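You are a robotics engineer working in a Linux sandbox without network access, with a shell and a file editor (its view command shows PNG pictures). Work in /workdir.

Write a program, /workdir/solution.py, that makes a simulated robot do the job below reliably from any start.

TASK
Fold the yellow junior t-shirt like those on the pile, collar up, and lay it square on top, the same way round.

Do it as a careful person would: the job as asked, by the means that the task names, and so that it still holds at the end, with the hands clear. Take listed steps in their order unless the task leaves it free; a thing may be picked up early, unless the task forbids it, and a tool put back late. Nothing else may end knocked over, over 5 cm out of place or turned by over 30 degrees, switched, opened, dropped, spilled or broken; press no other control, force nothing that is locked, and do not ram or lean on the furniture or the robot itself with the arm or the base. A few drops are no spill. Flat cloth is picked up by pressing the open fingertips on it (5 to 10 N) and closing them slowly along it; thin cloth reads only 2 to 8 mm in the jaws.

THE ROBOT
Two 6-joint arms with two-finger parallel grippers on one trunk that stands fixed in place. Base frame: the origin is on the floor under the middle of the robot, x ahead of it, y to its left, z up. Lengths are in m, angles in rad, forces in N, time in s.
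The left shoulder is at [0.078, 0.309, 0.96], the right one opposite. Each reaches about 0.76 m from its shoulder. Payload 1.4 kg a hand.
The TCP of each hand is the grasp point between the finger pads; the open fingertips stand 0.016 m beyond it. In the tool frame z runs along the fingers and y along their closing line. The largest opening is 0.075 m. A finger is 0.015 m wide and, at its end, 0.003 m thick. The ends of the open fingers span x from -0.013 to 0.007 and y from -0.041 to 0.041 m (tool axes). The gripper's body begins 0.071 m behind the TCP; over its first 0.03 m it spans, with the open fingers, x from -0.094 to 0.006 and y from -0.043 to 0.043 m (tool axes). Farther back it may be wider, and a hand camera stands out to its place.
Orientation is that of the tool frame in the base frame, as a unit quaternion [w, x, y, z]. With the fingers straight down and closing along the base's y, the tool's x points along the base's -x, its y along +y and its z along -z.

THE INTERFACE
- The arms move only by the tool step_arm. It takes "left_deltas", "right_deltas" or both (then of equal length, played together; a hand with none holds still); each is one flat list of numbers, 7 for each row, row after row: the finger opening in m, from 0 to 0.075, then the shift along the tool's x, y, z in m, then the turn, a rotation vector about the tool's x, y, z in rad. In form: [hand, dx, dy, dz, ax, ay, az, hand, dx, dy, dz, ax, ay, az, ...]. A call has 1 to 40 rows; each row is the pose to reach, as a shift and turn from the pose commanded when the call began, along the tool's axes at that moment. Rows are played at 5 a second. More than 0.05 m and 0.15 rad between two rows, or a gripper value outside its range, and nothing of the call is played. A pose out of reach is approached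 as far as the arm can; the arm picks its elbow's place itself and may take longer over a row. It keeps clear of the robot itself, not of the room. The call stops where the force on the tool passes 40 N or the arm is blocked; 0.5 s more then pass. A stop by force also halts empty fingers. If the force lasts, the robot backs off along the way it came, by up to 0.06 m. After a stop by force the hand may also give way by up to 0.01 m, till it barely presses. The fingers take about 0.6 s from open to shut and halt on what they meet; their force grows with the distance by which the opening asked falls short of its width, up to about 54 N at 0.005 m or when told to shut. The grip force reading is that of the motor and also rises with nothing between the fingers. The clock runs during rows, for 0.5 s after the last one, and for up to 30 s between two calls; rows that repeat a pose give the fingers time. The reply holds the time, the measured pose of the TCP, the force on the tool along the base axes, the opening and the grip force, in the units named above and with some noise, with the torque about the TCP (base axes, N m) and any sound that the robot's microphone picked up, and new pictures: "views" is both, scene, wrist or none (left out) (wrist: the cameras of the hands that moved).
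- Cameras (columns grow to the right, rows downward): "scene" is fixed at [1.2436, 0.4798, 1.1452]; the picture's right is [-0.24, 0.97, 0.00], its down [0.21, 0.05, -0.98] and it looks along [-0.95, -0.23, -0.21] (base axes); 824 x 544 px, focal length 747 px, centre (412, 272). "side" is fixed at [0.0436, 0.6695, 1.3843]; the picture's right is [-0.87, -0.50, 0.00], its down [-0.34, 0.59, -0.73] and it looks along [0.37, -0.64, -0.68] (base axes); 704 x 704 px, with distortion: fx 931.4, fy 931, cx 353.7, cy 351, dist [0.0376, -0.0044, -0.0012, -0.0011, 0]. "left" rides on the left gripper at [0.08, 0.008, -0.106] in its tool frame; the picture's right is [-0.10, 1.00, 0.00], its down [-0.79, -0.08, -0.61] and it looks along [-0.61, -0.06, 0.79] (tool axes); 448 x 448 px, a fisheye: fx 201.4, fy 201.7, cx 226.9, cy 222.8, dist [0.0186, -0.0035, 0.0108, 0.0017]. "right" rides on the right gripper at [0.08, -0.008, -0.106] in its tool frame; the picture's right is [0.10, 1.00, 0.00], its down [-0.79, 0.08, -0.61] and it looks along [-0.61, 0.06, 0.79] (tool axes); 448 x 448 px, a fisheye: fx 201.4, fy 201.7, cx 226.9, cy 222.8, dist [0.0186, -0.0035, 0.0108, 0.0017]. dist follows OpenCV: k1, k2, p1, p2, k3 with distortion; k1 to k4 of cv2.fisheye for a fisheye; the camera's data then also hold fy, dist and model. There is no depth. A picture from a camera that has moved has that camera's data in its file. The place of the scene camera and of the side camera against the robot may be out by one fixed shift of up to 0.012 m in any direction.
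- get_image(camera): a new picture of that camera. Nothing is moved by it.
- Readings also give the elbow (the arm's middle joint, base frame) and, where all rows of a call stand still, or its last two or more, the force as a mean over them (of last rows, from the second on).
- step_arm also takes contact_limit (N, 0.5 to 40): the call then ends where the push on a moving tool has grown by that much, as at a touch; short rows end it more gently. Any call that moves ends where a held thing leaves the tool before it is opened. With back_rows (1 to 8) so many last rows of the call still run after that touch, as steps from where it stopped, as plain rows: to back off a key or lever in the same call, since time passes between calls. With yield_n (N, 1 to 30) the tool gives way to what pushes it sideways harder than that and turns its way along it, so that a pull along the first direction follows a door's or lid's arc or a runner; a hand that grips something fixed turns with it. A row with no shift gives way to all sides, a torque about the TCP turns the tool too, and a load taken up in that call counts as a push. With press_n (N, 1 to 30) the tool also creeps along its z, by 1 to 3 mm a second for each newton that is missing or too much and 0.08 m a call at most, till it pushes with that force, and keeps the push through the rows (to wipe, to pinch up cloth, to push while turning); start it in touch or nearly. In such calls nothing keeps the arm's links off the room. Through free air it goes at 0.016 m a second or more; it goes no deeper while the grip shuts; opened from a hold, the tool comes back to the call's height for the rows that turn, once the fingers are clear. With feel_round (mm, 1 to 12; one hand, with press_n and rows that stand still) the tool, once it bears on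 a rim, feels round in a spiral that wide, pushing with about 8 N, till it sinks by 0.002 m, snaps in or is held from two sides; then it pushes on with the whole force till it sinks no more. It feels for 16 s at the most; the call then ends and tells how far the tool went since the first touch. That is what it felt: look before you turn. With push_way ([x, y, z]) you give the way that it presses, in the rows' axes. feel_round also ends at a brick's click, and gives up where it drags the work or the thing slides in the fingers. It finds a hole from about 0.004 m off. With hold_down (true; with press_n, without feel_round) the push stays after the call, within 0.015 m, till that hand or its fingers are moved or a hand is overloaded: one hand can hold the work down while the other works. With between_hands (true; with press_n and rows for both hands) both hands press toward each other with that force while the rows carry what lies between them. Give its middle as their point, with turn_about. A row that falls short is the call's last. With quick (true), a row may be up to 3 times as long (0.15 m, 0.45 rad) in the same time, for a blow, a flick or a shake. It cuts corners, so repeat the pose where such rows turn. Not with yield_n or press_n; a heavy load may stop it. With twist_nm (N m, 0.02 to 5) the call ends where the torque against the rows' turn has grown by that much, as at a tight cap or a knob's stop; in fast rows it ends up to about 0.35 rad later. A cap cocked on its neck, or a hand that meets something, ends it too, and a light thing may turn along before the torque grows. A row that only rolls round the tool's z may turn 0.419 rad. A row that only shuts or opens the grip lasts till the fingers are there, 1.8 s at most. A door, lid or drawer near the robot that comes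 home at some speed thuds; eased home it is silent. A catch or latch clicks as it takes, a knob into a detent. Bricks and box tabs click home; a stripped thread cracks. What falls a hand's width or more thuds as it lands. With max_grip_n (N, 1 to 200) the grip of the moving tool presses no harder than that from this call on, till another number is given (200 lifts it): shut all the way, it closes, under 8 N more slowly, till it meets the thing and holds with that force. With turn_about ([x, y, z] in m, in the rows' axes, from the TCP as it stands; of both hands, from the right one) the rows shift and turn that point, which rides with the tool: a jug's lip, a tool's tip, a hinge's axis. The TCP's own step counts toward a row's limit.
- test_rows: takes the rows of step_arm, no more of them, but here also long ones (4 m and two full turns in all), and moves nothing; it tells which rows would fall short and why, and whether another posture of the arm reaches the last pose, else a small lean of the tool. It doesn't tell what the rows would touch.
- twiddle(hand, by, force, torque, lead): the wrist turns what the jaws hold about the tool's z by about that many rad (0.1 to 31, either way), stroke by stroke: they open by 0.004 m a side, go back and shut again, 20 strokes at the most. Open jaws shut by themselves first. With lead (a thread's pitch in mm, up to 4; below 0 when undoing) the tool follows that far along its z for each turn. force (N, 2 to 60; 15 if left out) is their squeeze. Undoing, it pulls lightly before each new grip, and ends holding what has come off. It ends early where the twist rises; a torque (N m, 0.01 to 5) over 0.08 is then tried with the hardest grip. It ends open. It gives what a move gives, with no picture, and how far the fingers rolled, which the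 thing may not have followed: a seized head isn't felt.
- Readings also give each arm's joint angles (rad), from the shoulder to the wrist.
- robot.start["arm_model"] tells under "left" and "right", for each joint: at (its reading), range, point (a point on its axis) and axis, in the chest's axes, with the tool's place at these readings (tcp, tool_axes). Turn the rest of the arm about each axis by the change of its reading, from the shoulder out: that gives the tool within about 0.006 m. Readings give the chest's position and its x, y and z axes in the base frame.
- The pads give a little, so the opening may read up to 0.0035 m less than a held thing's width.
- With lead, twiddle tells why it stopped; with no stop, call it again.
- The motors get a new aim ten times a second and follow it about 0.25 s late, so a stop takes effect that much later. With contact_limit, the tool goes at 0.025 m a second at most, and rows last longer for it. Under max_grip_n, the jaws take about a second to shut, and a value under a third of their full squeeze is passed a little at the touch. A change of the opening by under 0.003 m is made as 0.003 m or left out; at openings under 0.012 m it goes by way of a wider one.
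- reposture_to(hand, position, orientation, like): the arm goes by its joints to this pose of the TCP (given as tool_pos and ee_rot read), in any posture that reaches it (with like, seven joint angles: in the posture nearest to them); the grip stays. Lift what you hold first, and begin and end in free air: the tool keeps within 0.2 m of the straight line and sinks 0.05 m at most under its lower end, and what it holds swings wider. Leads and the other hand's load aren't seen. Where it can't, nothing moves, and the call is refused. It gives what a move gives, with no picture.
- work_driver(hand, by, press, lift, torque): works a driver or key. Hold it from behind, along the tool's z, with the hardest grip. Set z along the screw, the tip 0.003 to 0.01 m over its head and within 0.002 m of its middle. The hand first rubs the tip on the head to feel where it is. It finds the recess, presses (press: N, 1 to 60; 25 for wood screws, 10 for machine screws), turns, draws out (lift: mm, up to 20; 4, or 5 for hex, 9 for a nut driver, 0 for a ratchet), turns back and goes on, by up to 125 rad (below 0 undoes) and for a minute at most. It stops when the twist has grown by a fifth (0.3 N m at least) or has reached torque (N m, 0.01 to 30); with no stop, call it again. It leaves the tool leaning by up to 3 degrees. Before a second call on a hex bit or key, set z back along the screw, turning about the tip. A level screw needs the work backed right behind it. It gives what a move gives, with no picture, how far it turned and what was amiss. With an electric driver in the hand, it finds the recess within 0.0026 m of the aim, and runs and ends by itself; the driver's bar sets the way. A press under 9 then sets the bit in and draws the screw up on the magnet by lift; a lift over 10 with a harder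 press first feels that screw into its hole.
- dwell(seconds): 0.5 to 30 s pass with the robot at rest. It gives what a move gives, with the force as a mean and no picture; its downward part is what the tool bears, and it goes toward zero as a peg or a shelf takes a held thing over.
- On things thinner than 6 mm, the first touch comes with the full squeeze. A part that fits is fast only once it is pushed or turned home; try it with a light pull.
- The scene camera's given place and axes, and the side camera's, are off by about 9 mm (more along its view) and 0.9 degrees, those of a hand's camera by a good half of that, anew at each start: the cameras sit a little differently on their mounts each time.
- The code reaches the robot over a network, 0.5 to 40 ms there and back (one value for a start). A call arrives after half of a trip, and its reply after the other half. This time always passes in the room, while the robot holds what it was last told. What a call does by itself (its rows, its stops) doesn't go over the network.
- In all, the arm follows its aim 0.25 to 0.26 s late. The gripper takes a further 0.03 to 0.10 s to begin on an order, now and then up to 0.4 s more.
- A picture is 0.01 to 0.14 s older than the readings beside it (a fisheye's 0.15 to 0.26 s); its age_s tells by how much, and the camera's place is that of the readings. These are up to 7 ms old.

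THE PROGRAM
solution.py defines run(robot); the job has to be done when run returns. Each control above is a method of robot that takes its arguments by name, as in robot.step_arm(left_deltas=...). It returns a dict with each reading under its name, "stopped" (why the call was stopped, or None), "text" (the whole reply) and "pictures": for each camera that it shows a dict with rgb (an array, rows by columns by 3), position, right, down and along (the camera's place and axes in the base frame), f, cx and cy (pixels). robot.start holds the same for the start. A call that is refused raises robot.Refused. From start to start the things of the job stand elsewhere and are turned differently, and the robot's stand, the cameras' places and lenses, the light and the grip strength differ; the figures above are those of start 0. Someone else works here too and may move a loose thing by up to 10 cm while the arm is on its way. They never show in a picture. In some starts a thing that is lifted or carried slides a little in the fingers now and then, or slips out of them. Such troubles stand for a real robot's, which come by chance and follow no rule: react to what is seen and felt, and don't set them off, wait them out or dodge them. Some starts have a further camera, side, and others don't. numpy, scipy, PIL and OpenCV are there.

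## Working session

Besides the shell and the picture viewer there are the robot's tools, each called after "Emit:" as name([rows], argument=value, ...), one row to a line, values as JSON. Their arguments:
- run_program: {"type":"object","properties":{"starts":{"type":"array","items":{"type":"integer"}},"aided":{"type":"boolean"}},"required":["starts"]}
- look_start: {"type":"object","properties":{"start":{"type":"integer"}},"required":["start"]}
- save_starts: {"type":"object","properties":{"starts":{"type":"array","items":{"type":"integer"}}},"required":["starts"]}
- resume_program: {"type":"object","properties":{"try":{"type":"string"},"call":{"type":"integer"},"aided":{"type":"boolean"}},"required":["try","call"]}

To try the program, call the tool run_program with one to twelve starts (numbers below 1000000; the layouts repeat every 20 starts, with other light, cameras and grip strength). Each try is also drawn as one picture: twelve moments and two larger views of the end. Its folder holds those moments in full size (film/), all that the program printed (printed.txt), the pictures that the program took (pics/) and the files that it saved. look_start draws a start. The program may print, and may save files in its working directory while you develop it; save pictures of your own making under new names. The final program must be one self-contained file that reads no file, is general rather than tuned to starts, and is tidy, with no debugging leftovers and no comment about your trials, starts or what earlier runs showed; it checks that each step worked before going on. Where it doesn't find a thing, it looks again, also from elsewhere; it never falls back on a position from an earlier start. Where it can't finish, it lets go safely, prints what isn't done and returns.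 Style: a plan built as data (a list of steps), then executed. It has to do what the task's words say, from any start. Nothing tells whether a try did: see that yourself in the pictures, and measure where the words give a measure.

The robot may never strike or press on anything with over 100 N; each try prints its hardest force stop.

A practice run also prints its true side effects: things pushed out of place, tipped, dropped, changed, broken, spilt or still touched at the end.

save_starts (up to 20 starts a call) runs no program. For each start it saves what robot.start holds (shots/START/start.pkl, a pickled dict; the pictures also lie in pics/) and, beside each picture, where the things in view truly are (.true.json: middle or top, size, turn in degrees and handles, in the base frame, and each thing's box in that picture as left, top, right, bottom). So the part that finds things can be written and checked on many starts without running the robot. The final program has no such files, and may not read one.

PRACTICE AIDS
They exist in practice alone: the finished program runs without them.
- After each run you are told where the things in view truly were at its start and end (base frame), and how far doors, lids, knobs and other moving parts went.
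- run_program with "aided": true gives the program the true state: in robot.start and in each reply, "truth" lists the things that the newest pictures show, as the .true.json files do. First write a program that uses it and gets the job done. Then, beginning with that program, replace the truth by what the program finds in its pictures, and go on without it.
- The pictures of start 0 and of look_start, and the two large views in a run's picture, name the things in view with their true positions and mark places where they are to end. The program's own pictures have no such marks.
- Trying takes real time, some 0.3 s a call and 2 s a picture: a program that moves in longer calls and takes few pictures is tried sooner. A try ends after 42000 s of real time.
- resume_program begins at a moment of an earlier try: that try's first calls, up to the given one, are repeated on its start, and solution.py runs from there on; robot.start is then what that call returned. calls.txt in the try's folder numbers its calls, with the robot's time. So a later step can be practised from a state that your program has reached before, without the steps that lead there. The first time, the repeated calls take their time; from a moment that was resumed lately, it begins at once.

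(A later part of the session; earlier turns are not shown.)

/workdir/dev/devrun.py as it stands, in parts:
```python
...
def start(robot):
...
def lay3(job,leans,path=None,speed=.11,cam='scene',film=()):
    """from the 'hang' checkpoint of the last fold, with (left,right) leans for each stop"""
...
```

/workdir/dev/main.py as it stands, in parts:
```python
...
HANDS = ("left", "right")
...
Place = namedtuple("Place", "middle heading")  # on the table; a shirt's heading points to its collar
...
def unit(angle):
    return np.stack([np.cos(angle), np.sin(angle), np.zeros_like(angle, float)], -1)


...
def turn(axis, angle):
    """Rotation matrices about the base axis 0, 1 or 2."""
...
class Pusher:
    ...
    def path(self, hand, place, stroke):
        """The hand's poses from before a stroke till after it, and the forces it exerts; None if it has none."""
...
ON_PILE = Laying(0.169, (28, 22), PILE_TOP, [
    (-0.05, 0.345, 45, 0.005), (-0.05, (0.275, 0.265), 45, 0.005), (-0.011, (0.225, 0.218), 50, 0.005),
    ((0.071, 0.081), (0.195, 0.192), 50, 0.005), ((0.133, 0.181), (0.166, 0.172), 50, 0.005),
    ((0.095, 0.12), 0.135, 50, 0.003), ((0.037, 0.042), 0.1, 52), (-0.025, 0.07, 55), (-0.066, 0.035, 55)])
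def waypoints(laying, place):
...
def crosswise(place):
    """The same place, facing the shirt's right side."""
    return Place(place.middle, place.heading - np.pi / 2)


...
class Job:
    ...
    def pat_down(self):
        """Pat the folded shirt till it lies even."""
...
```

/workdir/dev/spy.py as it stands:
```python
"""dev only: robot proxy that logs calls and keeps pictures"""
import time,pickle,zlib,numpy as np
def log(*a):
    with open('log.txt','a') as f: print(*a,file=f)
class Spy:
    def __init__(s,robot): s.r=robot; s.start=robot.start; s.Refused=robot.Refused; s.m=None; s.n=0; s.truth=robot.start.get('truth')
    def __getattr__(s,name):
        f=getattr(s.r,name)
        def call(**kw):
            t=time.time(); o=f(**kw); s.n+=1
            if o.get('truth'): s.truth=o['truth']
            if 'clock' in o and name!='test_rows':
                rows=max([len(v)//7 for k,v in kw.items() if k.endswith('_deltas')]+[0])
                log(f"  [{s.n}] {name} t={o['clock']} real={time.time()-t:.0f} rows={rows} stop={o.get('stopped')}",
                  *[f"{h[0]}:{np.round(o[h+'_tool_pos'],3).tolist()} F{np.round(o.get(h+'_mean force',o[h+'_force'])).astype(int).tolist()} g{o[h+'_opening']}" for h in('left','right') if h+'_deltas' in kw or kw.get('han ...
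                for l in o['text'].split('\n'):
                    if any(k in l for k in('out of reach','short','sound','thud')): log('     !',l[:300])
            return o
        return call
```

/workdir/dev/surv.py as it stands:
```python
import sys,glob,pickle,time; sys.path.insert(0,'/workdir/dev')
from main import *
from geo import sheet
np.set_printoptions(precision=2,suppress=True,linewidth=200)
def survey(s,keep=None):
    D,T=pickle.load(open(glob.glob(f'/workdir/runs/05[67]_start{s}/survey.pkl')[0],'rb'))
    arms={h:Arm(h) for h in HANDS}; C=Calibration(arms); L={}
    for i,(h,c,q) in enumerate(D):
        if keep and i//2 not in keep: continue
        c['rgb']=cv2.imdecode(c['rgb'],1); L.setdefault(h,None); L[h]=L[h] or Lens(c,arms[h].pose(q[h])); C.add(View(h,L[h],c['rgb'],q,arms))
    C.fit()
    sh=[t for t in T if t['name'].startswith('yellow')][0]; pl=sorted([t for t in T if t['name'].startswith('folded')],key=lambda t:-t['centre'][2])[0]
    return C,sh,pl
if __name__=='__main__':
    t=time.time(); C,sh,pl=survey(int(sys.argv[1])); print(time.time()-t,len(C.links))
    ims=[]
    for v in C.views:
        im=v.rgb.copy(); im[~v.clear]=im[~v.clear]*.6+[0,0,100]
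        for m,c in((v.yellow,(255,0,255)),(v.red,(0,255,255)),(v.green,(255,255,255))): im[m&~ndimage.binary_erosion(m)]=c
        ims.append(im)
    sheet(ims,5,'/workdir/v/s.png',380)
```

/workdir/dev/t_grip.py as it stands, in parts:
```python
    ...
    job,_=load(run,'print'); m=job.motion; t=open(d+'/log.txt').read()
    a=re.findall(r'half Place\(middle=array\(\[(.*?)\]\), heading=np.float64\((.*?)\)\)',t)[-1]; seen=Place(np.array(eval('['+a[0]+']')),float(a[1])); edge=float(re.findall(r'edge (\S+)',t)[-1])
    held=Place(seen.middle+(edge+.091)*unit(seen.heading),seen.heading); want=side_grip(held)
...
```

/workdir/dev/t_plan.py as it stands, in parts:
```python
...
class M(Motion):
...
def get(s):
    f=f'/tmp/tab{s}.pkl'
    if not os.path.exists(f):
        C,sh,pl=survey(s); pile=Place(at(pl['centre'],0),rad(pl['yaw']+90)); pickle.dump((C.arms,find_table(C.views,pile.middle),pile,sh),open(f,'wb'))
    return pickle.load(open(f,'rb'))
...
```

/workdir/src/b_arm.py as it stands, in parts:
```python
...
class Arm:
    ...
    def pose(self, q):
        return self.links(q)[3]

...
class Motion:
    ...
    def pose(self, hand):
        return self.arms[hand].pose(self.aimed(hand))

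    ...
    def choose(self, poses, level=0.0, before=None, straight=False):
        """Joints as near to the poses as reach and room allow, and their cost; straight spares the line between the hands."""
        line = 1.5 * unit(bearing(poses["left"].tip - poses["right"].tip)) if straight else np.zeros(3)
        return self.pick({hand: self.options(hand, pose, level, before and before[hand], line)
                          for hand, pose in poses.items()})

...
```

View /workdir/v/s.png

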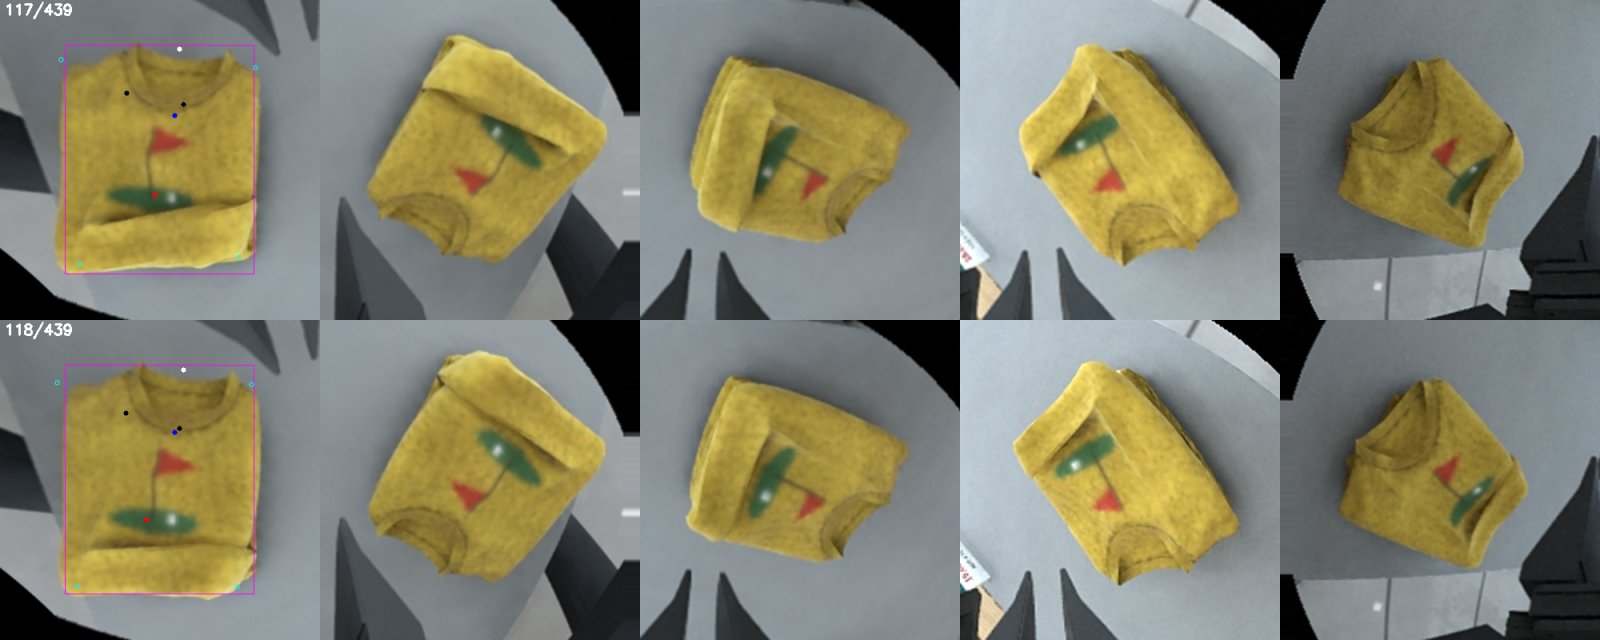

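```bash
cd /workdir/dev; ls ../runs | tail -4; cat > ../solution.py <<'E'
import sys; sys.path.insert(0,'/workdir/dev')
from devrun import *
def run(robot):
    job,_=start(robot)
    P=[(-0.05, 0.345, (45,15), 0.005), (-0.05, (0.275, 0.265), (45,15), 0.005), (-0.011, (0.225, 0.218), (50,20), 0.005),
    ((0.071, 0.081), (0.195, 0.192), (50,40), 0.005), ((0.133, 0.181), (0.166, 0.172), 50, 0.005),
    ((0.095, 0.12), 0.135, 50, 0.003), ((0.037, 0.042), 0.1, 52), (-0.025, 0.07, 55), (-0.066, 0.035, 55)]
    lay3(job,[(42,8)]*6+[(38,12),(33,17),(28,22)],P)
E
```

```text
115_start439
116_start439
117_start439
118_start439
```

Emit:
resume_program(try="111_start439", call=118, aided=true)

```text
start 439: the program ran to its end; ended at 316 s after 8 calls; force stops 0; side effects: junior pile was pushed out of place; picture: runs/119_start439/film.png
truly, at the start (base frame, m): yellow junior t-shirt middle [0.517, -0.099, 0.77], its own corners (two of the hem, then the upper outer ends) [[0.482, -0.091, 0.742], [0.516, -0.123, 0.742], [0.53, -0.19, 0.741], [0.541, -0.007, 0.741]], the middle of its top edge [0.582, -0.103, 0.741], 21% lying open; folded yellow t-shirt middle [0.451, -0.468, 0.792], turned -118.0 degrees; folded yellow t-shirt middle [0.447, -0.463, 0.771], turned -116.0 degrees; folded yellow t-shirt middle [0.45, -0.472, 0.75], turned -119.0 degrees
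truly, at the end (base frame, m): yellow junior t-shirt middle [0.429, -0.273, 0.816], its own corners (two of the hem, then the upper outer ends) [[0.421, -0.185, 0.809], [0.481, -0.218, 0.815], [0.413, -0.269, 0.811], [0.462, -0.225, 0.816]], the middle of its top edge [0.485, -0.159, 0.804], 32% lying open; folded yellow t-shirt middle [0.427, -0.259, 0.792], turned -21.0 degrees; folded yellow t-shirt middle [0.427, -0.261, 0.771], turned -20.0 degrees; folded yellow t-shirt middle [0.43, -0.26, 0.75], turned -21.0 degrees
```

```bash
cd /workdir/dev; rm -f ../v/s.png; C=5 python3 laid.py lR 320 119
```

```text
119_start439 mid [-12, -7, 14] size None yaw None corners [[101, 98, 10], [-106, 81, 36], [-112, -100, 29], [99, -97, 12]] top 0.846
```

View /workdir/v/s.png

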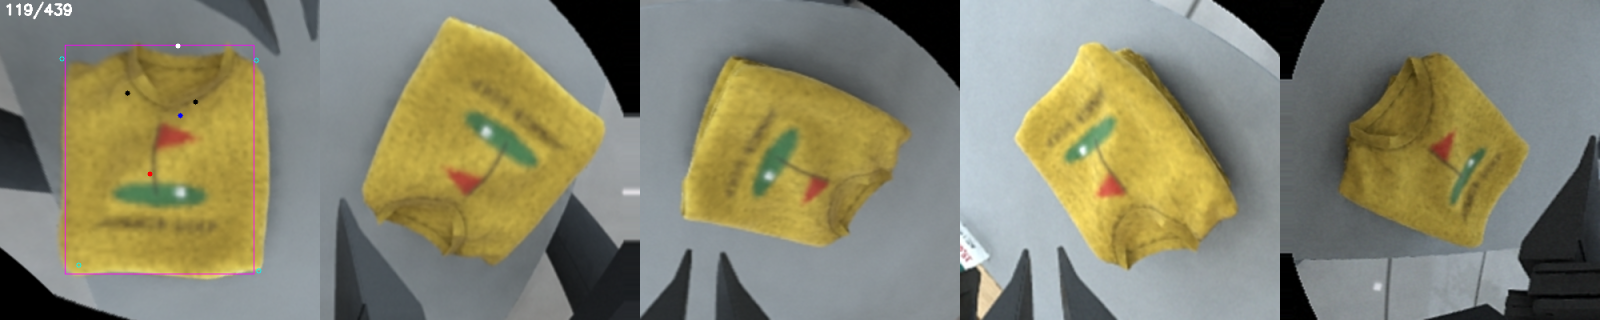

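```bash
cd /workdir/dev; cat > /tmp/t2.py <<'E'
from devrun import *
import t_plan
arms,T,pile,sh=t_plan.get(4); m=t_plan.M(arms)
P=[(-0.05, 0.345, (45,15), 0.005), (-0.05, (0.275, 0.265), (45,15), 0.005), (-0.011, (0.225, 0.218), (50,20), 0.005),
    ((0.071, 0.081), (0.195, 0.192), (50,40), 0.005), ((0.133, 0.181), (0.166, 0.172), 50, 0.005),
    ((0.095, 0.12), 0.135, 50, 0.003), ((0.037, 0.042), 0.1, 52), (-0.025, 0.07, 55), (-0.066, 0.035, 55)]
for B,lean in [((.43,-.26,70),(42,8)),((.4,-.28,80),(42,8)),((.46,-.26,80),(42,8)),((.58,-.16,100),(42,8)),((.58,-.16,100),(54,-4)),((.385,.34,100),(42,8)),((.385,.34,100),(28,22))]:
    print(B,lean); hd=rad(B[2]); site=crosswise(Place(np.array([B[0],B[1],0])-.015*unit(hd),hd)); before=None
    for w in waypoints(ON_PILE._replace(path=P,lean=lean),site):
        q,c=m.choose(w,before=before,straight=True); before=q; out=[]
        for i,h in enumerate(HANDS):
            F=turn(2,site.heading).T@m.arms[h].pose(q[h]).frame; z=F[:,2]; y=F[:,1]*np.sign(F[0,1]+F[2,1])
            out.append('%s lean %3.0f tilt %3.0f ytw %3.0f'%(h[0],np.degrees(np.arcsin(z[1]))*(2*i-1),np.degrees(np.arctan2(z[0],-z[2])),np.degrees(np.arcsin(y[1]))))
        print('   %.2f'%c,' | '.join(out))
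E
PYTHONPATH=.:$PYTHONPATH python3 /tmp/t2.py
cat > ../solution.py <<'E'
import sys; sys.path.insert(0,'/workdir/dev')
from devrun import *
def run(robot):
    job,_=start(robot)
    P=[(-0.06, 0.345, 45, 0.005), ((-0.06,-.075), (0.275, 0.265), 45, 0.005), ((-0.03,-.06), (0.22, 0.205), 50, 0.005),
    ((0.06, 0.05), (0.19, 0.185), 50, 0.005), ((0.133, 0.181), (0.166, 0.172), 50, 0.005),
    ((0.095, 0.12), 0.135, 50, 0.003), ((0.037, 0.042), 0.1, 52), (-0.025, 0.07, 55), (-0.066, 0.035, 55)]
    lay3(job,[(42,8)]*6+[(38,12),(33,17),(28,22)],P)
E
```

```text
(0.43, -0.26, 70) (42, 8)
   0.05 l lean  42 tilt  45 ytw   0 | r lean  11 tilt  27 ytw  -1
   0.06 l lean  39 tilt  36 ytw  -3 | r lean   7 tilt  11 ytw   0
   0.11 l lean  39 tilt  41 ytw  -3 | r lean   6 tilt  12 ytw   0
   0.17 l lean  42 tilt  50 ytw  -0 | r lean   6 tilt  28 ytw   1
   0.21 l lean  41 tilt  63 ytw  -2 | r lean   7 tilt  42 ytw   1
   0.09 l lean  42 tilt  50 ytw  -0 | r lean   7 tilt  38 ytw   1
   0.22 l lean  39 tilt  43 ytw  -3 | r lean   7 tilt  40 ytw   1
   0.25 l lean  38 tilt  41 ytw  -5 | r lean   6 tilt  43 ytw   2
   0.17 l lean  39 tilt  45 ytw  -4 | r lean   6 tilt  43 ytw   2
(0.4, -0.28, 80) (42, 8)
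   0.08 l lean  42 tilt  45 ytw   0 | r lean   7 tilt  31 ytw   0
   0.06 l lean  40 tilt  41 ytw  -2 | r lean   8 tilt  15 ytw   0
   0.07 l lean  40 tilt  45 ytw  -2 | r lean   8 tilt  16 ytw  -0
   0.14 l lean  42 tilt  50 ytw  -0 | r lean   8 tilt  28 ytw  -0
   0.14 l lean  43 tilt  55 ytw   2 | r lean   8 tilt  42 ytw  -0
   0.10 l lean  40 tilt  45 ytw  -2 | r lean   8 tilt  38 ytw  -0
   0.22 l lean  38 tilt  43 ytw  -4 | r lean   8 tilt  40 ytw  -1
   0.22 l lean  38 tilt  46 ytw  -5 | r lean   9 tilt  43 ytw  -1
   0.18 l lean  40 tilt  50 ytw  -2 | r lean   9 tilt  35 ytw  -1
(0.46, -0.26, 80) (42, 8)
   0.04 l lean  42 tilt  45 ytw   0 | r lean   8 tilt  27 ytw  -0
   0.06 l lean  38 tilt  36 ytw  -4 | r lean   8 tilt  15 ytw  -0
   0.10 l lean  38 tilt  41 ytw  -4 | r lean   8 tilt  16 ytw   0
   0.13 l lean  42 tilt  50 ytw   0 | r lean   8 tilt  28 ytw   0
   0.17 l lean  45 tilt  60 ytw   4 | r lean   8 tilt  42 ytw   0
   0.10 l lean  42 tilt  50 ytw   0 | r lean   8 tilt  38 ytw   0
   0.21 l lean  39 tilt  43 ytw  -4 | r lean   8 tilt  36 ytw   0
   0.28 l lean  41 tilt  39 ytw  -1 | r lean   8 tilt  39 ytw   0
   0.21 l lean  40 tilt  39 ytw  -2 | r lean   8 tilt  39 ytw   0
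(0.58, -0.16, 100) (42, 8)
   0.14 l lean  44 tilt  50 ytw   2 | r lean   6 tilt  35 ytw   1
   0.04 l lean  40 tilt  41 ytw  -2 | r lean   7 tilt  23 ytw   0
   0.07 l lean  40 tilt  45 ytw  -2 | r lean   8 tilt  24 ytw   0
   0.09 l lean  42 tilt  50 ytw  -0 | r lean   8 tilt  36 ytw  -0
   0.21 l lean  44 tilt  55 ytw   2 | r lean   8 tilt  58 ytw   0
   0.06 l lean  40 tilt  45 ytw  -2 | r lean   8 tilt  46 ytw  -0
   0.23 l lean  38 tilt  43 ytw  -4 | r lean   9 tilt  36 ytw  -1
   0.32 l lean  38 tilt  46 ytw  -5 | r lean   9 tilt  35 ytw  -1
   0.20 l lean  40 tilt  50 ytw  -3 | r lean   9 tilt  39 ytw  -1
(0.58, -0.16, 100) (54, -4)
   0.12 l lean  54 tilt  45 ytw   0 | r lean  -6 tilt  35 ytw   1
   0.06 l lean  52 tilt  40 ytw  -2 | r lean  -5 tilt  23 ytw   0
   0.05 l lean  52 tilt  44 ytw  -2 | r lean  -4 tilt  24 ytw   0
   0.09 l lean  54 tilt  50 ytw   0 | r lean  -4 tilt  36 ytw  -0
   0.20 l lean  56 tilt  56 ytw   2 | r lean  -4 tilt  58 ytw   0
   0.06 l lean  52 tilt  44 ytw  -2 | r lean  -4 tilt  46 ytw  -0
   0.22 l lean  50 tilt  41 ytw  -4 | r lean  -3 tilt  36 ytw  -1
   0.31 l lean  50 tilt  44 ytw  -5 | r lean  -3 tilt  35 ytw  -1
   0.20 l lean  52 tilt  49 ytw  -3 | r lean  -3 tilt  39 ytw  -1
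(0.385, 0.34, 100) (42, 8)
   2.16 l lean  16 tilt  38 ytw  -3 | r lean  19 tilt  70 ytw  -9
   1.10 l lean  30 tilt  34 ytw  11 | r lean  23 tilt  53 ytw -10
   0.75 l lean  37 tilt  37 ytw  12 | r lean  19 tilt  55 ytw  -8
   0.69 l lean  42 tilt  46 ytw   8 | r lean  17 tilt  72 ytw -13
   4.26 l lean  42 tilt  46 ytw   2 | r lean  28 tilt  92 ytw -47
   0.61 l lean  42 tilt  46 ytw   5 | r lean  14 tilt  82 ytw -13
   0.26 l lean  37 tilt  39 ytw   5 | r lean   9 tilt  67 ytw  -2
   0.28 l lean  38 tilt  38 ytw  14 | r lean  10 tilt  58 ytw  -3
   0.38 l lean  33 tilt  30 ytw  13 | r lean   8 tilt  55 ytw   0
(0.385, 0.34, 100) (28, 22)
   1.09 l lean  16 tilt  38 ytw  -5 | r lean  37 tilt  56 ytw -10
   0.45 l lean  23 tilt  34 ytw   2 | r lean  30 tilt  45 ytw  -4
   0.33 l lean  30 tilt  39 ytw   4 | r lean  30 tilt  42 ytw  -5
   0.39 l lean  29 tilt  43 ytw   1 | r lean  27 tilt  63 ytw  -6
   1.43 l lean  28 tilt  46 ytw   0 | r lean  35 tilt  92 ytw -32
   0.25 l lean  28 tilt  46 ytw   0 | r lean  24 tilt  69 ytw  -4
   0.10 l lean  29 tilt  45 ytw   1 | r lean  22 tilt  52 ytw  -0
   0.13 l lean  29 tilt  48 ytw   5 | r lean  20 tilt  51 ytw   2
   0.37 l lean  26 tilt  25 ytw   3 | r lean  20 tilt  52 ytw   3
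```

Emit:
resume_program(try="111_start439", call=118, aided=true)

```text
start 439: the program ran to its end; ended at 316 s after 8 calls; force stops 0; side effects: junior pile was pushed out of place; picture: runs/120_start439/film.png
truly, at the start (base frame, m): yellow junior t-shirt middle [0.517, -0.099, 0.77], its own corners (two of the hem, then the upper outer ends) [[0.482, -0.091, 0.742], [0.516, -0.123, 0.742], [0.53, -0.19, 0.741], [0.541, -0.007, 0.741]], the middle of its top edge [0.582, -0.103, 0.741], 21% lying open; folded yellow t-shirt middle [0.451, -0.468, 0.792], turned -118.0 degrees; folded yellow t-shirt middle [0.447, -0.463, 0.771], turned -116.0 degrees; folded yellow t-shirt middle [0.45, -0.472, 0.75], turned -119.0 degrees
truly, at the end (base frame, m): yellow junior t-shirt middle [0.426, -0.273, 0.819], its own corners (two of the hem, then the upper outer ends) [[0.421, -0.187, 0.808], [0.472, -0.217, 0.804], [0.439, -0.267, 0.803], [0.462, -0.227, 0.812]], the middle of its top edge [0.488, -0.164, 0.804], 30% lying open; folded yellow t-shirt middle [0.427, -0.259, 0.792], turned -21.0 degrees; folded yellow t-shirt middle [0.427, -0.261, 0.771], turned -20.0 degrees; folded yellow t-shirt middle [0.43, -0.26, 0.75], turned -21.0 degrees
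```

```bash
cd /workdir/dev; rm -f ../v/s.png; C=5 python3 laid.py lR 320 120; grep "HANG\|VAR" ../runs/11[789]*/log.txt ../runs/120*/log.txt | cut -c1-200
```

```text
120_start439 mid [-13, -4, 17] size None yaw None corners [[103, 95, 9], [-102, 85, 40], [-88, -91, 30], [90, -99, 6]] top 0.862
../runs/117_start439/log.txt:  HANG l lean 34 tilt 52 ytw 2 | r lean 24 tilt 44 ytw 0 w 0.146 ten 0.020
../runs/117_start439/log.txt:  VAR 1 {} l lean 29 tilt 51 ytw -2 | r lean 20 tilt 35 ytw 4 w 0.150 ten 0.017 [-71.  54.  36.] [-65. -96.  38.]
../runs/118_start439/log.txt:  HANG l lean 46 tilt 47 ytw 0 | r lean 11 tilt 44 ytw 0 w 0.145 ten 0.024
../runs/118_start439/log.txt:  VAR 1 {} l lean 29 tilt 51 ytw -2 | r lean 20 tilt 35 ytw 4 w 0.150 ten 0.019 [-68.  54.  40.] [-63. -96.  40.]
../runs/119_start439/log.txt:  HANG l lean 44 tilt 43 ytw -1 | r lean 15 tilt 30 ytw -1 w 0.145 ten 0.027
../runs/119_start439/log.txt:  VAR 1 {} l lean 29 tilt 51 ytw -2 | r lean 20 tilt 35 ytw 4 w 0.150 ten 0.019 [-68.  54.  40.] [-64. -96.  39.]
../runs/120_start439/log.txt:  HANG l lean 44 tilt 43 ytw -1 | r lean 11 tilt 44 ytw 0 w 0.145 ten 0.028
../runs/120_start439/log.txt:  VAR 1 {} l lean 29 tilt 51 ytw -2 | r lean 20 tilt 35 ytw 4 w 0.150 ten 0.019 [-68.  54.  40.] [-64. -96.  39.]
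```

View /workdir/v/s.png

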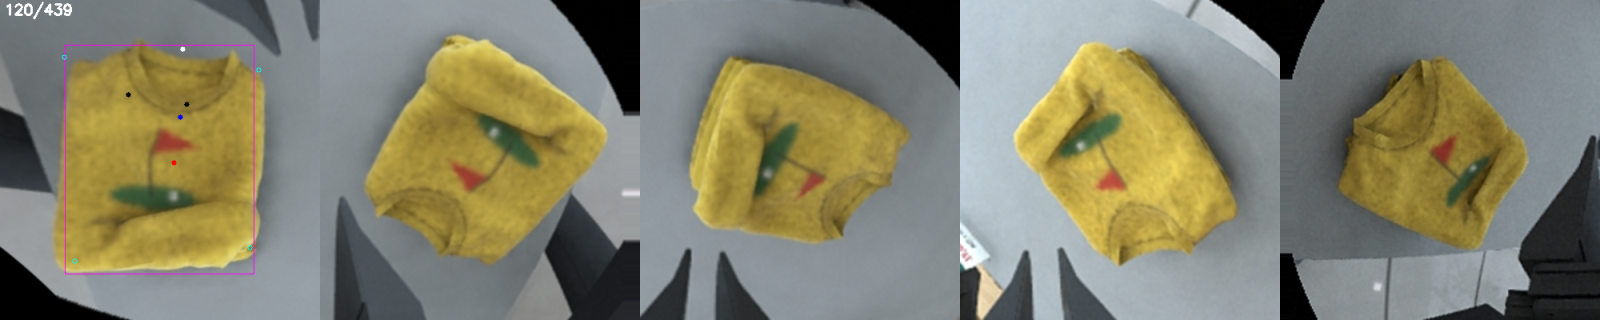

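```bash
cd /workdir/dev; cat > ../solution.py <<'E'
import sys; sys.path.insert(0,'/workdir/dev')
from devrun import *
def run(robot):
    job,_=start(robot)
    P=[(-0.05, (0.375,.335), 45, -.025), (-0.05, (0.305, 0.265), 45, -.025), (-0.011, (0.256, 0.218), 50, -.025),
    ((0.071, 0.081), (0.205, 0.192), 50, -0.002), ((0.133, 0.181), (0.166, 0.172), 50, 0.005),
    ((0.095, 0.12), 0.135, 50, 0.003), ((0.037, 0.042), 0.1, 52), (-0.025, 0.07, 55), (-0.066, 0.035, 55)]
    lay3(job,[(28,22)]*9,P)
E
```

```text
(no output)
```

Emit:
resume_program(try="111_start439", call=118, aided=true)

```text
start 439: the program ran to its end; ended at 316 s after 8 calls; force stops 0; side effects: junior pile was pushed out of place; picture: runs/121_start439/film.png
truly, at the start (base frame, m): yellow junior t-shirt middle [0.517, -0.099, 0.77], its own corners (two of the hem, then the upper outer ends) [[0.482, -0.091, 0.742], [0.516, -0.123, 0.742], [0.53, -0.19, 0.741], [0.541, -0.007, 0.741]], the middle of its top edge [0.582, -0.103, 0.741], 21% lying open; folded yellow t-shirt middle [0.451, -0.468, 0.792], turned -118.0 degrees; folded yellow t-shirt middle [0.447, -0.463, 0.771], turned -116.0 degrees; folded yellow t-shirt middle [0.45, -0.472, 0.75], turned -119.0 degrees
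truly, at the end (base frame, m): yellow junior t-shirt middle [0.427, -0.273, 0.819], its own corners (two of the hem, then the upper outer ends) [[0.422, -0.188, 0.811], [0.473, -0.224, 0.804], [0.414, -0.254, 0.805], [0.466, -0.228, 0.813]], the middle of its top edge [0.485, -0.162, 0.804], 30% lying open; folded yellow t-shirt middle [0.427, -0.259, 0.792], turned -21.0 degrees; folded yellow t-shirt middle [0.427, -0.261, 0.771], turned -20.0 degrees; folded yellow t-shirt middle [0.43, -0.26, 0.75], turned -21.0 degrees
```

```bash
cd /workdir/dev; cat > ../solution.py <<'E'
import sys; sys.path.insert(0,'/workdir/dev')
from devrun import *
def run(robot):
    job,_=start(robot)
    P=[(-0.05, (0.36,.34), (45,10), -.01), (-0.05, (0.29, 0.265), (45,10), -.01), (-0.011, (0.24, 0.218), (50,15), -.01),
    ((0.071, 0.081), (0.2, 0.192), (50,30), 0.002), ((0.133, 0.178), (0.166, 0.172), (50,45), 0.005),
    ((0.095, 0.118), 0.135, 50, 0.003), ((0.037, 0.042), 0.1, 52), (-0.025, 0.07, 55), (-0.066, 0.035, 55)]
    lay3(job,[(42,8)]*6+[(38,12),(33,17),(28,22)],P)
E
```

```text
(no output)
```

Emit:
resume_program(try="111_start439", call=118, aided=true)

```text
start 439: the program ran to its end; ended at 316 s after 8 calls; force stops 0; side effects: junior pile was pushed out of place; picture: runs/122_start439/film.png
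truly, at the start (base frame, m): yellow junior t-shirt middle [0.517, -0.099, 0.77], its own corners (two of the hem, then the upper outer ends) [[0.482, -0.091, 0.742], [0.516, -0.123, 0.742], [0.53, -0.19, 0.741], [0.541, -0.007, 0.741]], the middle of its top edge [0.582, -0.103, 0.741], 21% lying open; folded yellow t-shirt middle [0.451, -0.468, 0.792], turned -118.0 degrees; folded yellow t-shirt middle [0.447, -0.463, 0.771], turned -116.0 degrees; folded yellow t-shirt middle [0.45, -0.472, 0.75], turned -119.0 degrees
truly, at the end (base frame, m): yellow junior t-shirt middle [0.429, -0.274, 0.817], its own corners (two of the hem, then the upper outer ends) [[0.421, -0.186, 0.808], [0.478, -0.22, 0.807], [0.416, -0.278, 0.81], [0.462, -0.224, 0.817]], the middle of its top edge [0.487, -0.162, 0.804], 31% lying open; folded yellow t-shirt middle [0.427, -0.259, 0.792], turned -21.0 degrees; folded yellow t-shirt middle [0.427, -0.261, 0.771], turned -20.0 degrees; folded yellow t-shirt middle [0.43, -0.26, 0.75], turned -21.0 degrees
```

```bash
cd /workdir/dev; rm -f ../v/s.png; C=5 python3 laid.py lR 320 121 122
```

```text
121_start439 mid [-13, -5, 17] size None yaw None corners [[100, 99, 9], [-106, 81, 41], [-107, -81, 31], [93, -96, 4]] top 0.853
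122_start439 mid [-13, -7, 15] size None yaw None corners [[101, 96, 10], [-104, 82, 38], [-113, -96, 28], [96, -98, 11]] top 0.86
```

View /workdir/v/s.png

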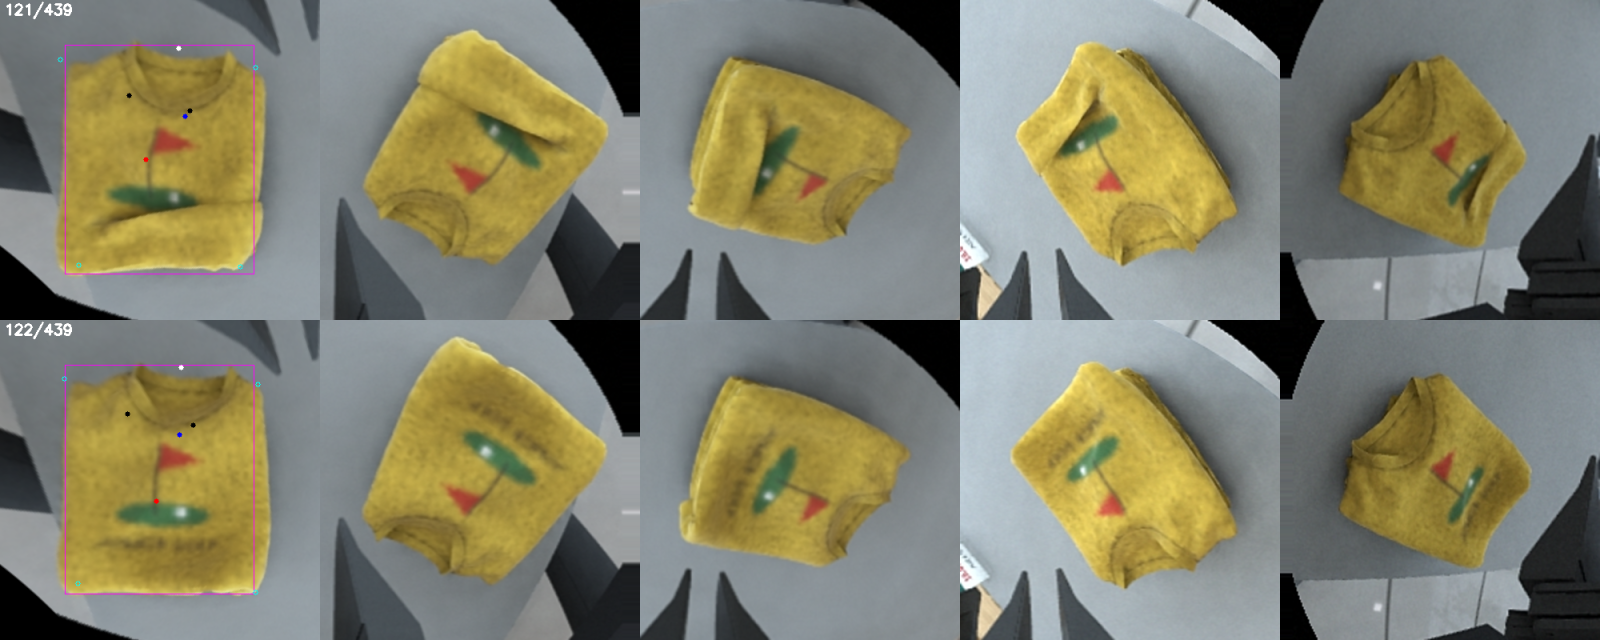

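```bash
cd /workdir/dev; cat > ../solution.py <<'E'
import sys; sys.path.insert(0,'/workdir/dev')
from devrun import *
def run(robot):
    job,_=start(robot)
    P=[(-0.05, 0.345, (45,10), 0.005), (-0.05, (0.275, 0.265), (45,10), 0.005), (-0.011, (0.225, 0.218), (50,15), 0.005),
    ((0.071, 0.081), (0.195, 0.192), (50,25), 0.005), ((0.133, 0.181), (0.166, 0.172), (50,40), 0.005),
    ((0.095, 0.12), 0.135, (50,25), 0.003), ((0.037, 0.042), 0.1, (52,25)), (-0.025, 0.07, (55,35)), ((-0.066,-.07), 0.035, (55,45))]
    lay3(job,[(42,8)]*6+[(38,12),(33,17),(28,22)],P)
    job.pat_down()
E
```

```text
(no output)
```

Emit:
resume_program(try="111_start439", call=118, aided=true)

```text
start 439: the program ran to its end; ended at 399 s after 35 calls; force stops 0; side effects: junior pile was pushed out of place; picture: runs/123_start439/film.png
truly, at the start (base frame, m): yellow junior t-shirt middle [0.517, -0.099, 0.77], its own corners (two of the hem, then the upper outer ends) [[0.482, -0.091, 0.742], [0.516, -0.123, 0.742], [0.53, -0.19, 0.741], [0.541, -0.007, 0.741]], the middle of its top edge [0.582, -0.103, 0.741], 21% lying open; folded yellow t-shirt middle [0.451, -0.468, 0.792], turned -118.0 degrees; folded yellow t-shirt middle [0.447, -0.463, 0.771], turned -116.0 degrees; folded yellow t-shirt middle [0.45, -0.472, 0.75], turned -119.0 degrees
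truly, at the end (base frame, m): yellow junior t-shirt middle [0.426, -0.272, 0.814], its own corners (two of the hem, then the upper outer ends) [[0.417, -0.186, 0.808], [0.482, -0.213, 0.806], [0.423, -0.27, 0.815], [0.459, -0.23, 0.816]], the middle of its top edge [0.485, -0.16, 0.804], 32% lying open; folded yellow t-shirt middle [0.427, -0.259, 0.792], turned -21.0 degrees; folded yellow t-shirt middle [0.427, -0.261, 0.771], turned -20.0 degrees; folded yellow t-shirt middle [0.43, -0.26, 0.75], turned -21.0 degrees
```

```bash
cd /workdir/dev; rm -f ../v/s.png; C=5 python3 laid.py lR 320 123; grep "truth\|bulges" ../runs/123*/log.txt | sed 's/.*corners/corners/' | cut -c1-150
```

```text
123_start439 mid [-12, -4, 12] size None yaw None corners [[100, 100, 10], [-104, 87, 18], [-107, -92, 18], [93, -103, 5]] top 0.837
corners [[0.372, -0.13, 0.812], [0.311, -0.327, 0.843], [0.464, -0.392, 0.83], [0.556, -0.209, 0.808]] top 0.86 pile (0.427 -0.256 68) (0.427 -0.259 6
corners [[0.372, -0.13, 0.812], [0.311, -0.327, 0.843], [0.464, -0.392, 0.83], [0.556, -0.209, 0.808]] top 0.86 pile (0.427 -0.256 68) (0.427 -0.259 6
   bulges [array([-101.,  -55.]), array([-68.,  72.]), array([-102.,   -9.]), array([-62., -81.]), array([-22.,  77.]), array([-97.,  37.])]
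corners [[0.369, -0.13, 0.812], [0.312, -0.325, 0.827], [0.474, -0.39, 0.821], [0.556, -0.209, 0.807]] top 0.84 pile (0.427 -0.256 68) (0.427 -0.259 6
   bulges [array([-93.,  71.]), array([-102.,  -67.])]
corners [[0.369, -0.13, 0.812], [0.308, -0.325, 0.82], [0.474, -0.392, 0.82], [0.556, -0.209, 0.807]] top 0.837 pile (0.427 -0.256 68) (0.427 -0.259 6
```

View /workdir/v/s.png

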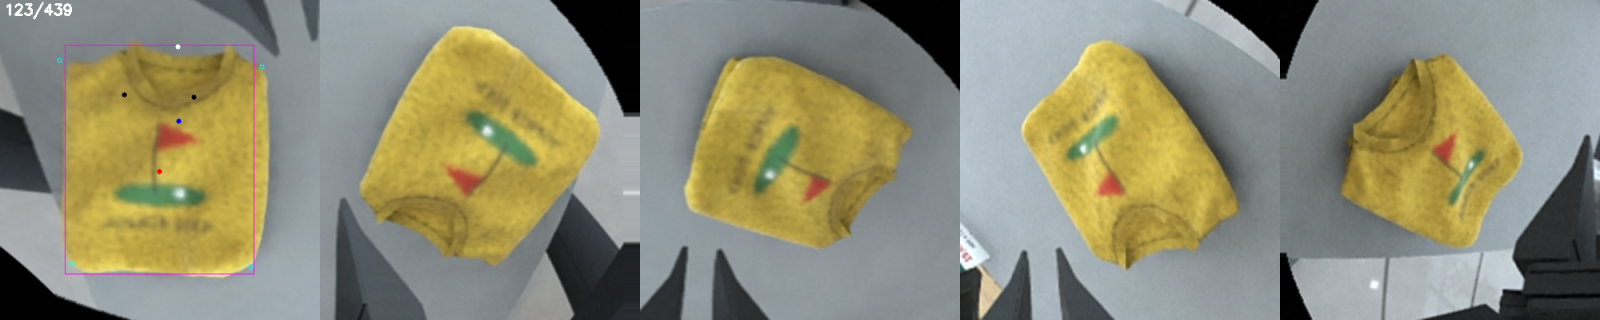

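```bash
cd /workdir/dev; ls ../runs | tail -2; grep -n "ON_PILE\|BY_SIDE\|Stop\b" ../src/*.py; diff -rq ../src src_111
```

```text
122_start439
123_start439
../src/b_arm.py:344:        """Stop pressing, and stay where the fingertips are."""
../src/f_site.py:7:Stop = namedtuple("Stop", "ahead height tilt aside", defaults=(0, 0))
../src/f_site.py:16:BY_SIDE = Laying(0.16, (28, 23), TABLE, [(-0.09, 0.05), (-0.02, 0.2), (0.02, 0.39)])
../src/f_site.py:17:ON_PILE = Laying(0.169, (28, 22), PILE_TOP, [
../src/f_site.py:25:    for stop in (Stop(*entry) for entry in laying.path):
../src/f_site.py:122:        path = waypoints(ON_PILE, Place(middle + turn(2, heading) @ [0.006, -0.016, 0], heading))  # with reach to spare
../src/g_job.py:263:        path = waypoints(ON_PILE, crosswise(goal))
../src/g_job.py:265:        self.carry(waypoints(BY_SIDE, crosswise(held)) + path[:1])
Files ../src/b_arm.py and src_111/b_arm.py differ
```

```bash
cd /workdir/dev; sed -i 's/^for B,lean in .*/for B,lean in [((.385,.34,100),(20,30)),((.385,.34,100),(14,36)),((.385,.34,100),(6,44)),((.4,.32,100),(14,36))]:/' /tmp/t2.py; PYTHONPATH=.:$PYTHONPATH python3 /tmp/t2.py; grep -h "sites" ../runs/111_start*/log.txt | sed 's/Place(middle=array//g; s/heading=np.float64//g' | cut -c1-160; grep -h -B3 -A3 "too little" ../runs/111_start{426,446}/log.txt | cut -c1-250
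```

```text
(0.385, 0.34, 100) (20, 30)
   0.64 l lean  15 tilt  38 ytw  -5 | r lean  36 tilt  54 ytw  -4
   0.33 l lean  21 tilt  38 ytw   1 | r lean  40 tilt  37 ytw  -4
   0.24 l lean  22 tilt  39 ytw   1 | r lean  36 tilt  39 ytw  -3
   0.21 l lean  21 tilt  42 ytw   1 | r lean  36 tilt  53 ytw  -6
   0.66 l lean  20 tilt  46 ytw   0 | r lean  37 tilt  88 ytw -17
   0.15 l lean  21 tilt  42 ytw   1 | r lean  33 tilt  59 ytw  -4
   0.12 l lean  21 tilt  44 ytw   1 | r lean  28 tilt  48 ytw   2
   0.16 l lean  21 tilt  48 ytw   1 | r lean  26 tilt  47 ytw   5
   0.41 l lean  18 tilt  25 ytw  -2 | r lean  28 tilt  51 ytw   3
(0.385, 0.34, 100) (14, 36)
   0.44 l lean  15 tilt  37 ytw   1 | r lean  44 tilt  46 ytw  -4
   0.25 l lean  16 tilt  34 ytw   2 | r lean  43 tilt  34 ytw  -3
   0.20 l lean  16 tilt  39 ytw   1 | r lean  39 tilt  35 ytw  -2
   0.16 l lean  15 tilt  42 ytw   1 | r lean  40 tilt  49 ytw  -4
   0.42 l lean  14 tilt  46 ytw   0 | r lean  42 tilt  80 ytw -13
   0.09 l lean  15 tilt  42 ytw   1 | r lean  38 tilt  55 ytw  -2
   0.15 l lean  15 tilt  40 ytw   1 | r lean  32 tilt  44 ytw   4
   0.23 l lean  15 tilt  44 ytw   2 | r lean  33 tilt  39 ytw   3
   0.41 l lean  12 tilt  26 ytw  -2 | r lean  35 tilt  43 ytw   1
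(0.385, 0.34, 100) (6, 44)
   0.23 l lean   6 tilt  45 ytw   0 | r lean  54 tilt  39 ytw  -4
   0.10 l lean   7 tilt  37 ytw   1 | r lean  50 tilt  22 ytw  -2
   0.10 l lean   7 tilt  42 ytw   1 | r lean  47 tilt  24 ytw  -1
   0.15 l lean   6 tilt  46 ytw   0 | r lean  46 tilt  45 ytw  -2
   0.33 l lean   6 tilt  46 ytw   0 | r lean  47 tilt  76 ytw  -5
   0.08 l lean   7 tilt  42 ytw   1 | r lean  44 tilt  50 ytw  -0
   0.19 l lean   7 tilt  40 ytw   1 | r lean  40 tilt  43 ytw   4
   0.23 l lean   7 tilt  43 ytw   2 | r lean  40 tilt  46 ytw   5
   0.29 l lean   4 tilt  30 ytw  -2 | r lean  42 tilt  50 ytw   3
(0.4, 0.32, 100) (14, 36)
   0.32 l lean  14 tilt  45 ytw  -0 | r lean  47 tilt  42 ytw  -6
   0.13 l lean  15 tilt  37 ytw   1 | r lean  40 tilt  30 ytw  -1
   0.13 l lean  15 tilt  38 ytw   1 | r lean  41 tilt  27 ytw  -2
   0.20 l lean  14 tilt  42 ytw   0 | r lean  40 tilt  49 ytw  -4
   0.41 l lean  14 tilt  46 ytw   0 | r lean  39 tilt  80 ytw  -7
   0.10 l lean  14 tilt  42 ytw   0 | r lean  38 tilt  55 ytw  -2
   0.15 l lean  15 tilt  40 ytw   1 | r lean  32 tilt  43 ytw   4
   0.23 l lean  15 tilt  43 ytw   1 | r lean  34 tilt  39 ytw   3
   0.19 l lean  15 tilt  39 ytw   1 | r lean  35 tilt  43 ytw   1
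   sites ([0.56, 0.  , 0.  ]), (0.7853981633974483)) ([0.385, 0.34 , 0.   ]), (1.7453292519943295)) ([0.38, 0.64, 0.  ]), (0.2617993877991494))
   sites ([0.41, 0.16, 0.  ]), (1.1344640137963142)) ([ 0.58, -0.14,  0.  ]), (1.7453292519943295)) None
   sites ([0.41, 0.14, 0.  ]), (1.1344640137963142)) ([ 0.58, -0.16,  0.  ]), (1.7453292519943295)) None
   sites ([0.51, 0.04, 0.  ]), (0.9599310885968813)) ([ 0.4 , -0.28,  0.  ]), (1.3962634015954636)) None
   sites ([0.485, 0.06 , 0.   ]), (0.9599310885968813)) ([ 0.43, -0.26,  0.  ]), (1.2217304763960306)) None
   sites ([0.51, 0.04, 0.  ]), (0.9599310885968813)) ([ 0.4 , -0.28,  0.  ]), (1.5707963267948966)) None
   sites ([0.41, 0.14, 0.  ]), (1.1344640137963142)) ([ 0.58, -0.18,  0.  ]), (1.7453292519943295)) None
   sites ([0.485, 0.06 , 0.   ]), (0.9599310885968813)) ([ 0.43, -0.26,  0.  ]), (1.2217304763960306)) None
   sites ([0.56, 0.  , 0.  ]), (0.7853981633974483)) ([0.4 , 0.32, 0.  ]), (1.7453292519943295)) ([0.38, 0.64, 0.  ]), (0.2617993877991494))
   sites ([0.41, 0.16, 0.  ]), (1.1344640137963142)) ([ 0.58, -0.14,  0.  ]), (1.7453292519943295)) None
   sites ([0.41, 0.14, 0.  ]), (1.1344640137963142)) ([ 0.58, -0.16,  0.  ]), (1.7453292519943295)) None
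   sites ([0.535, 0.04 , 0.   ]), (0.7853981633974483)) ([0.385, 0.34 , 0.   ]), (1.7453292519943295)) ([0.36, 0.66, 0.  ]), (0.5235987755982988))
   took [0.0026, 0.0]
  truth open 0.88 hem [[0.314, 0.461, 0.741], [0.228, 0.179, 0.742]] sleeves [[0.5, 0.023, 0.751], [0.588, 0.402, 0.741]] neck [0.646, 0.228, 0.742] corners [[0.306, 0.466, 0.747], [0.219, 0.177, 0.746], [0.5, 0.022, 0.743], [0.628, 0.43, 0.749]] top
  [185] step_arm t=407.2 real=33 rows=3 stop=None l:[0.47, 0.416, 0.759] F[1, -1, 3] g0.0026 r:[0.398, 0.142, 0.763] F[6, 6, 6] g0.0
>> SETBACK Setback('a hand got too little cloth or too much')
  [187] step_arm t=409.4 real=51 rows=3 stop=None l:[0.47, 0.416, 0.759] F[0, 0, 2] g0.0294 r:[0.399, 0.144, 0.764] F[1, 1, 1] g0.0299
  [188] step_arm t=410.5 real=22 rows=3 stop=None l:[0.468, 0.421, 0.799] F[3, 1, -2] g0.0296 r:[0.39, 0.128, 0.801] F[5, 6, 0] g0.0299
  [189] step_arm t=412.1 real=1 rows=5 stop=None l:[0.466, 0.421, 0.907] F[0, -1, -2] g0.0296 r:[0.388, 0.124, 0.901] F[1, 1, -1] g0.0299
--
   took [0.0065, 0.0047]
  truth open 0.45 hem [[0.339, 0.269, 0.741], [0.553, 0.158, 0.743]] sleeves [[0.594, 0.084, 0.741], [0.32, 0.261, 0.741]] neck [0.433, 0.279, 0.742] corners [[0.29, 0.288, 0.754], [0.254, 0.115, 0.748], [0.491, 0.008, 0.763], [0.582, 0.144, 0.748]] 
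  [219] step_arm t=484.5 real=37 rows=3 stop=None l:[0.356, 0.253, 0.761] F[1, 0, 3] g0.0065 r:[0.283, 0.113, 0.762] F[3, 4, 0] g0.0047
>> SETBACK Setback('a hand got too little cloth or too much')
  [221] step_arm t=485.9 real=33 rows=3 stop=None l:[0.356, 0.253, 0.762] F[2, 0, 2] g0.0294 r:[0.284, 0.113, 0.762] F[1, 1, 1] g0.0296
  [222] step_arm t=487.0 real=20 rows=3 stop=None l:[0.362, 0.273, 0.798] F[-1, -1, -2] g0.0294 r:[0.272, 0.09, 0.799] F[0, 0, 0] g0.0296
  [223] step_arm t=488.5 real=1 rows=5 stop=None l:[0.36, 0.273, 0.904] F[-2, -1, -1] g0.0294 r:[0.27, 0.082, 0.9] F[0, 0, -2] g0.0296
--
   took [0.0067, 0.0041]
  truth open 0.46 hem [[0.307, 0.261, 0.741], [0.54, 0.186, 0.742]] sleeves [[0.616, 0.124, 0.743], [0.324, 0.244, 0.745]] neck [0.417, 0.29, 0.742] corners [[0.294, 0.283, 0.762], [0.247, 0.111, 0.747], [0.491, 0.024, 0.755], [0.616, 0.124, 0.743]] 
  [166] step_arm t=384.3 real=33 rows=3 stop=None l:[0.342, 0.254, 0.762] F[0, 1, 3] g0.0067 r:[0.268, 0.108, 0.762] F[0, 1, 1] g0.0037
>> SETBACK Setback('a hand got too little cloth or too much')
  [168] step_arm t=390.3 real=148 rows=3 stop=None l:[0.342, 0.254, 0.762] F[0, 0, 1] g0.0303 r:[0.269, 0.107, 0.762] F[0, -1, 1] g0.03
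  [169] step_arm t=391.6 real=31 rows=3 stop=None l:[0.345, 0.274, 0.799] F[0, -1, -2] g0.0303 r:[0.256, 0.078, 0.794] F[-2, -2, -1] g0.03
  [170] step_arm t=393.2 real=1 rows=5 stop=None l:[0.345, 0.274, 0.905] F[0, 0, -1] g0.0303 r:[0.257, 0.079, 0.902] F[0, -1, -2] g0.03
```

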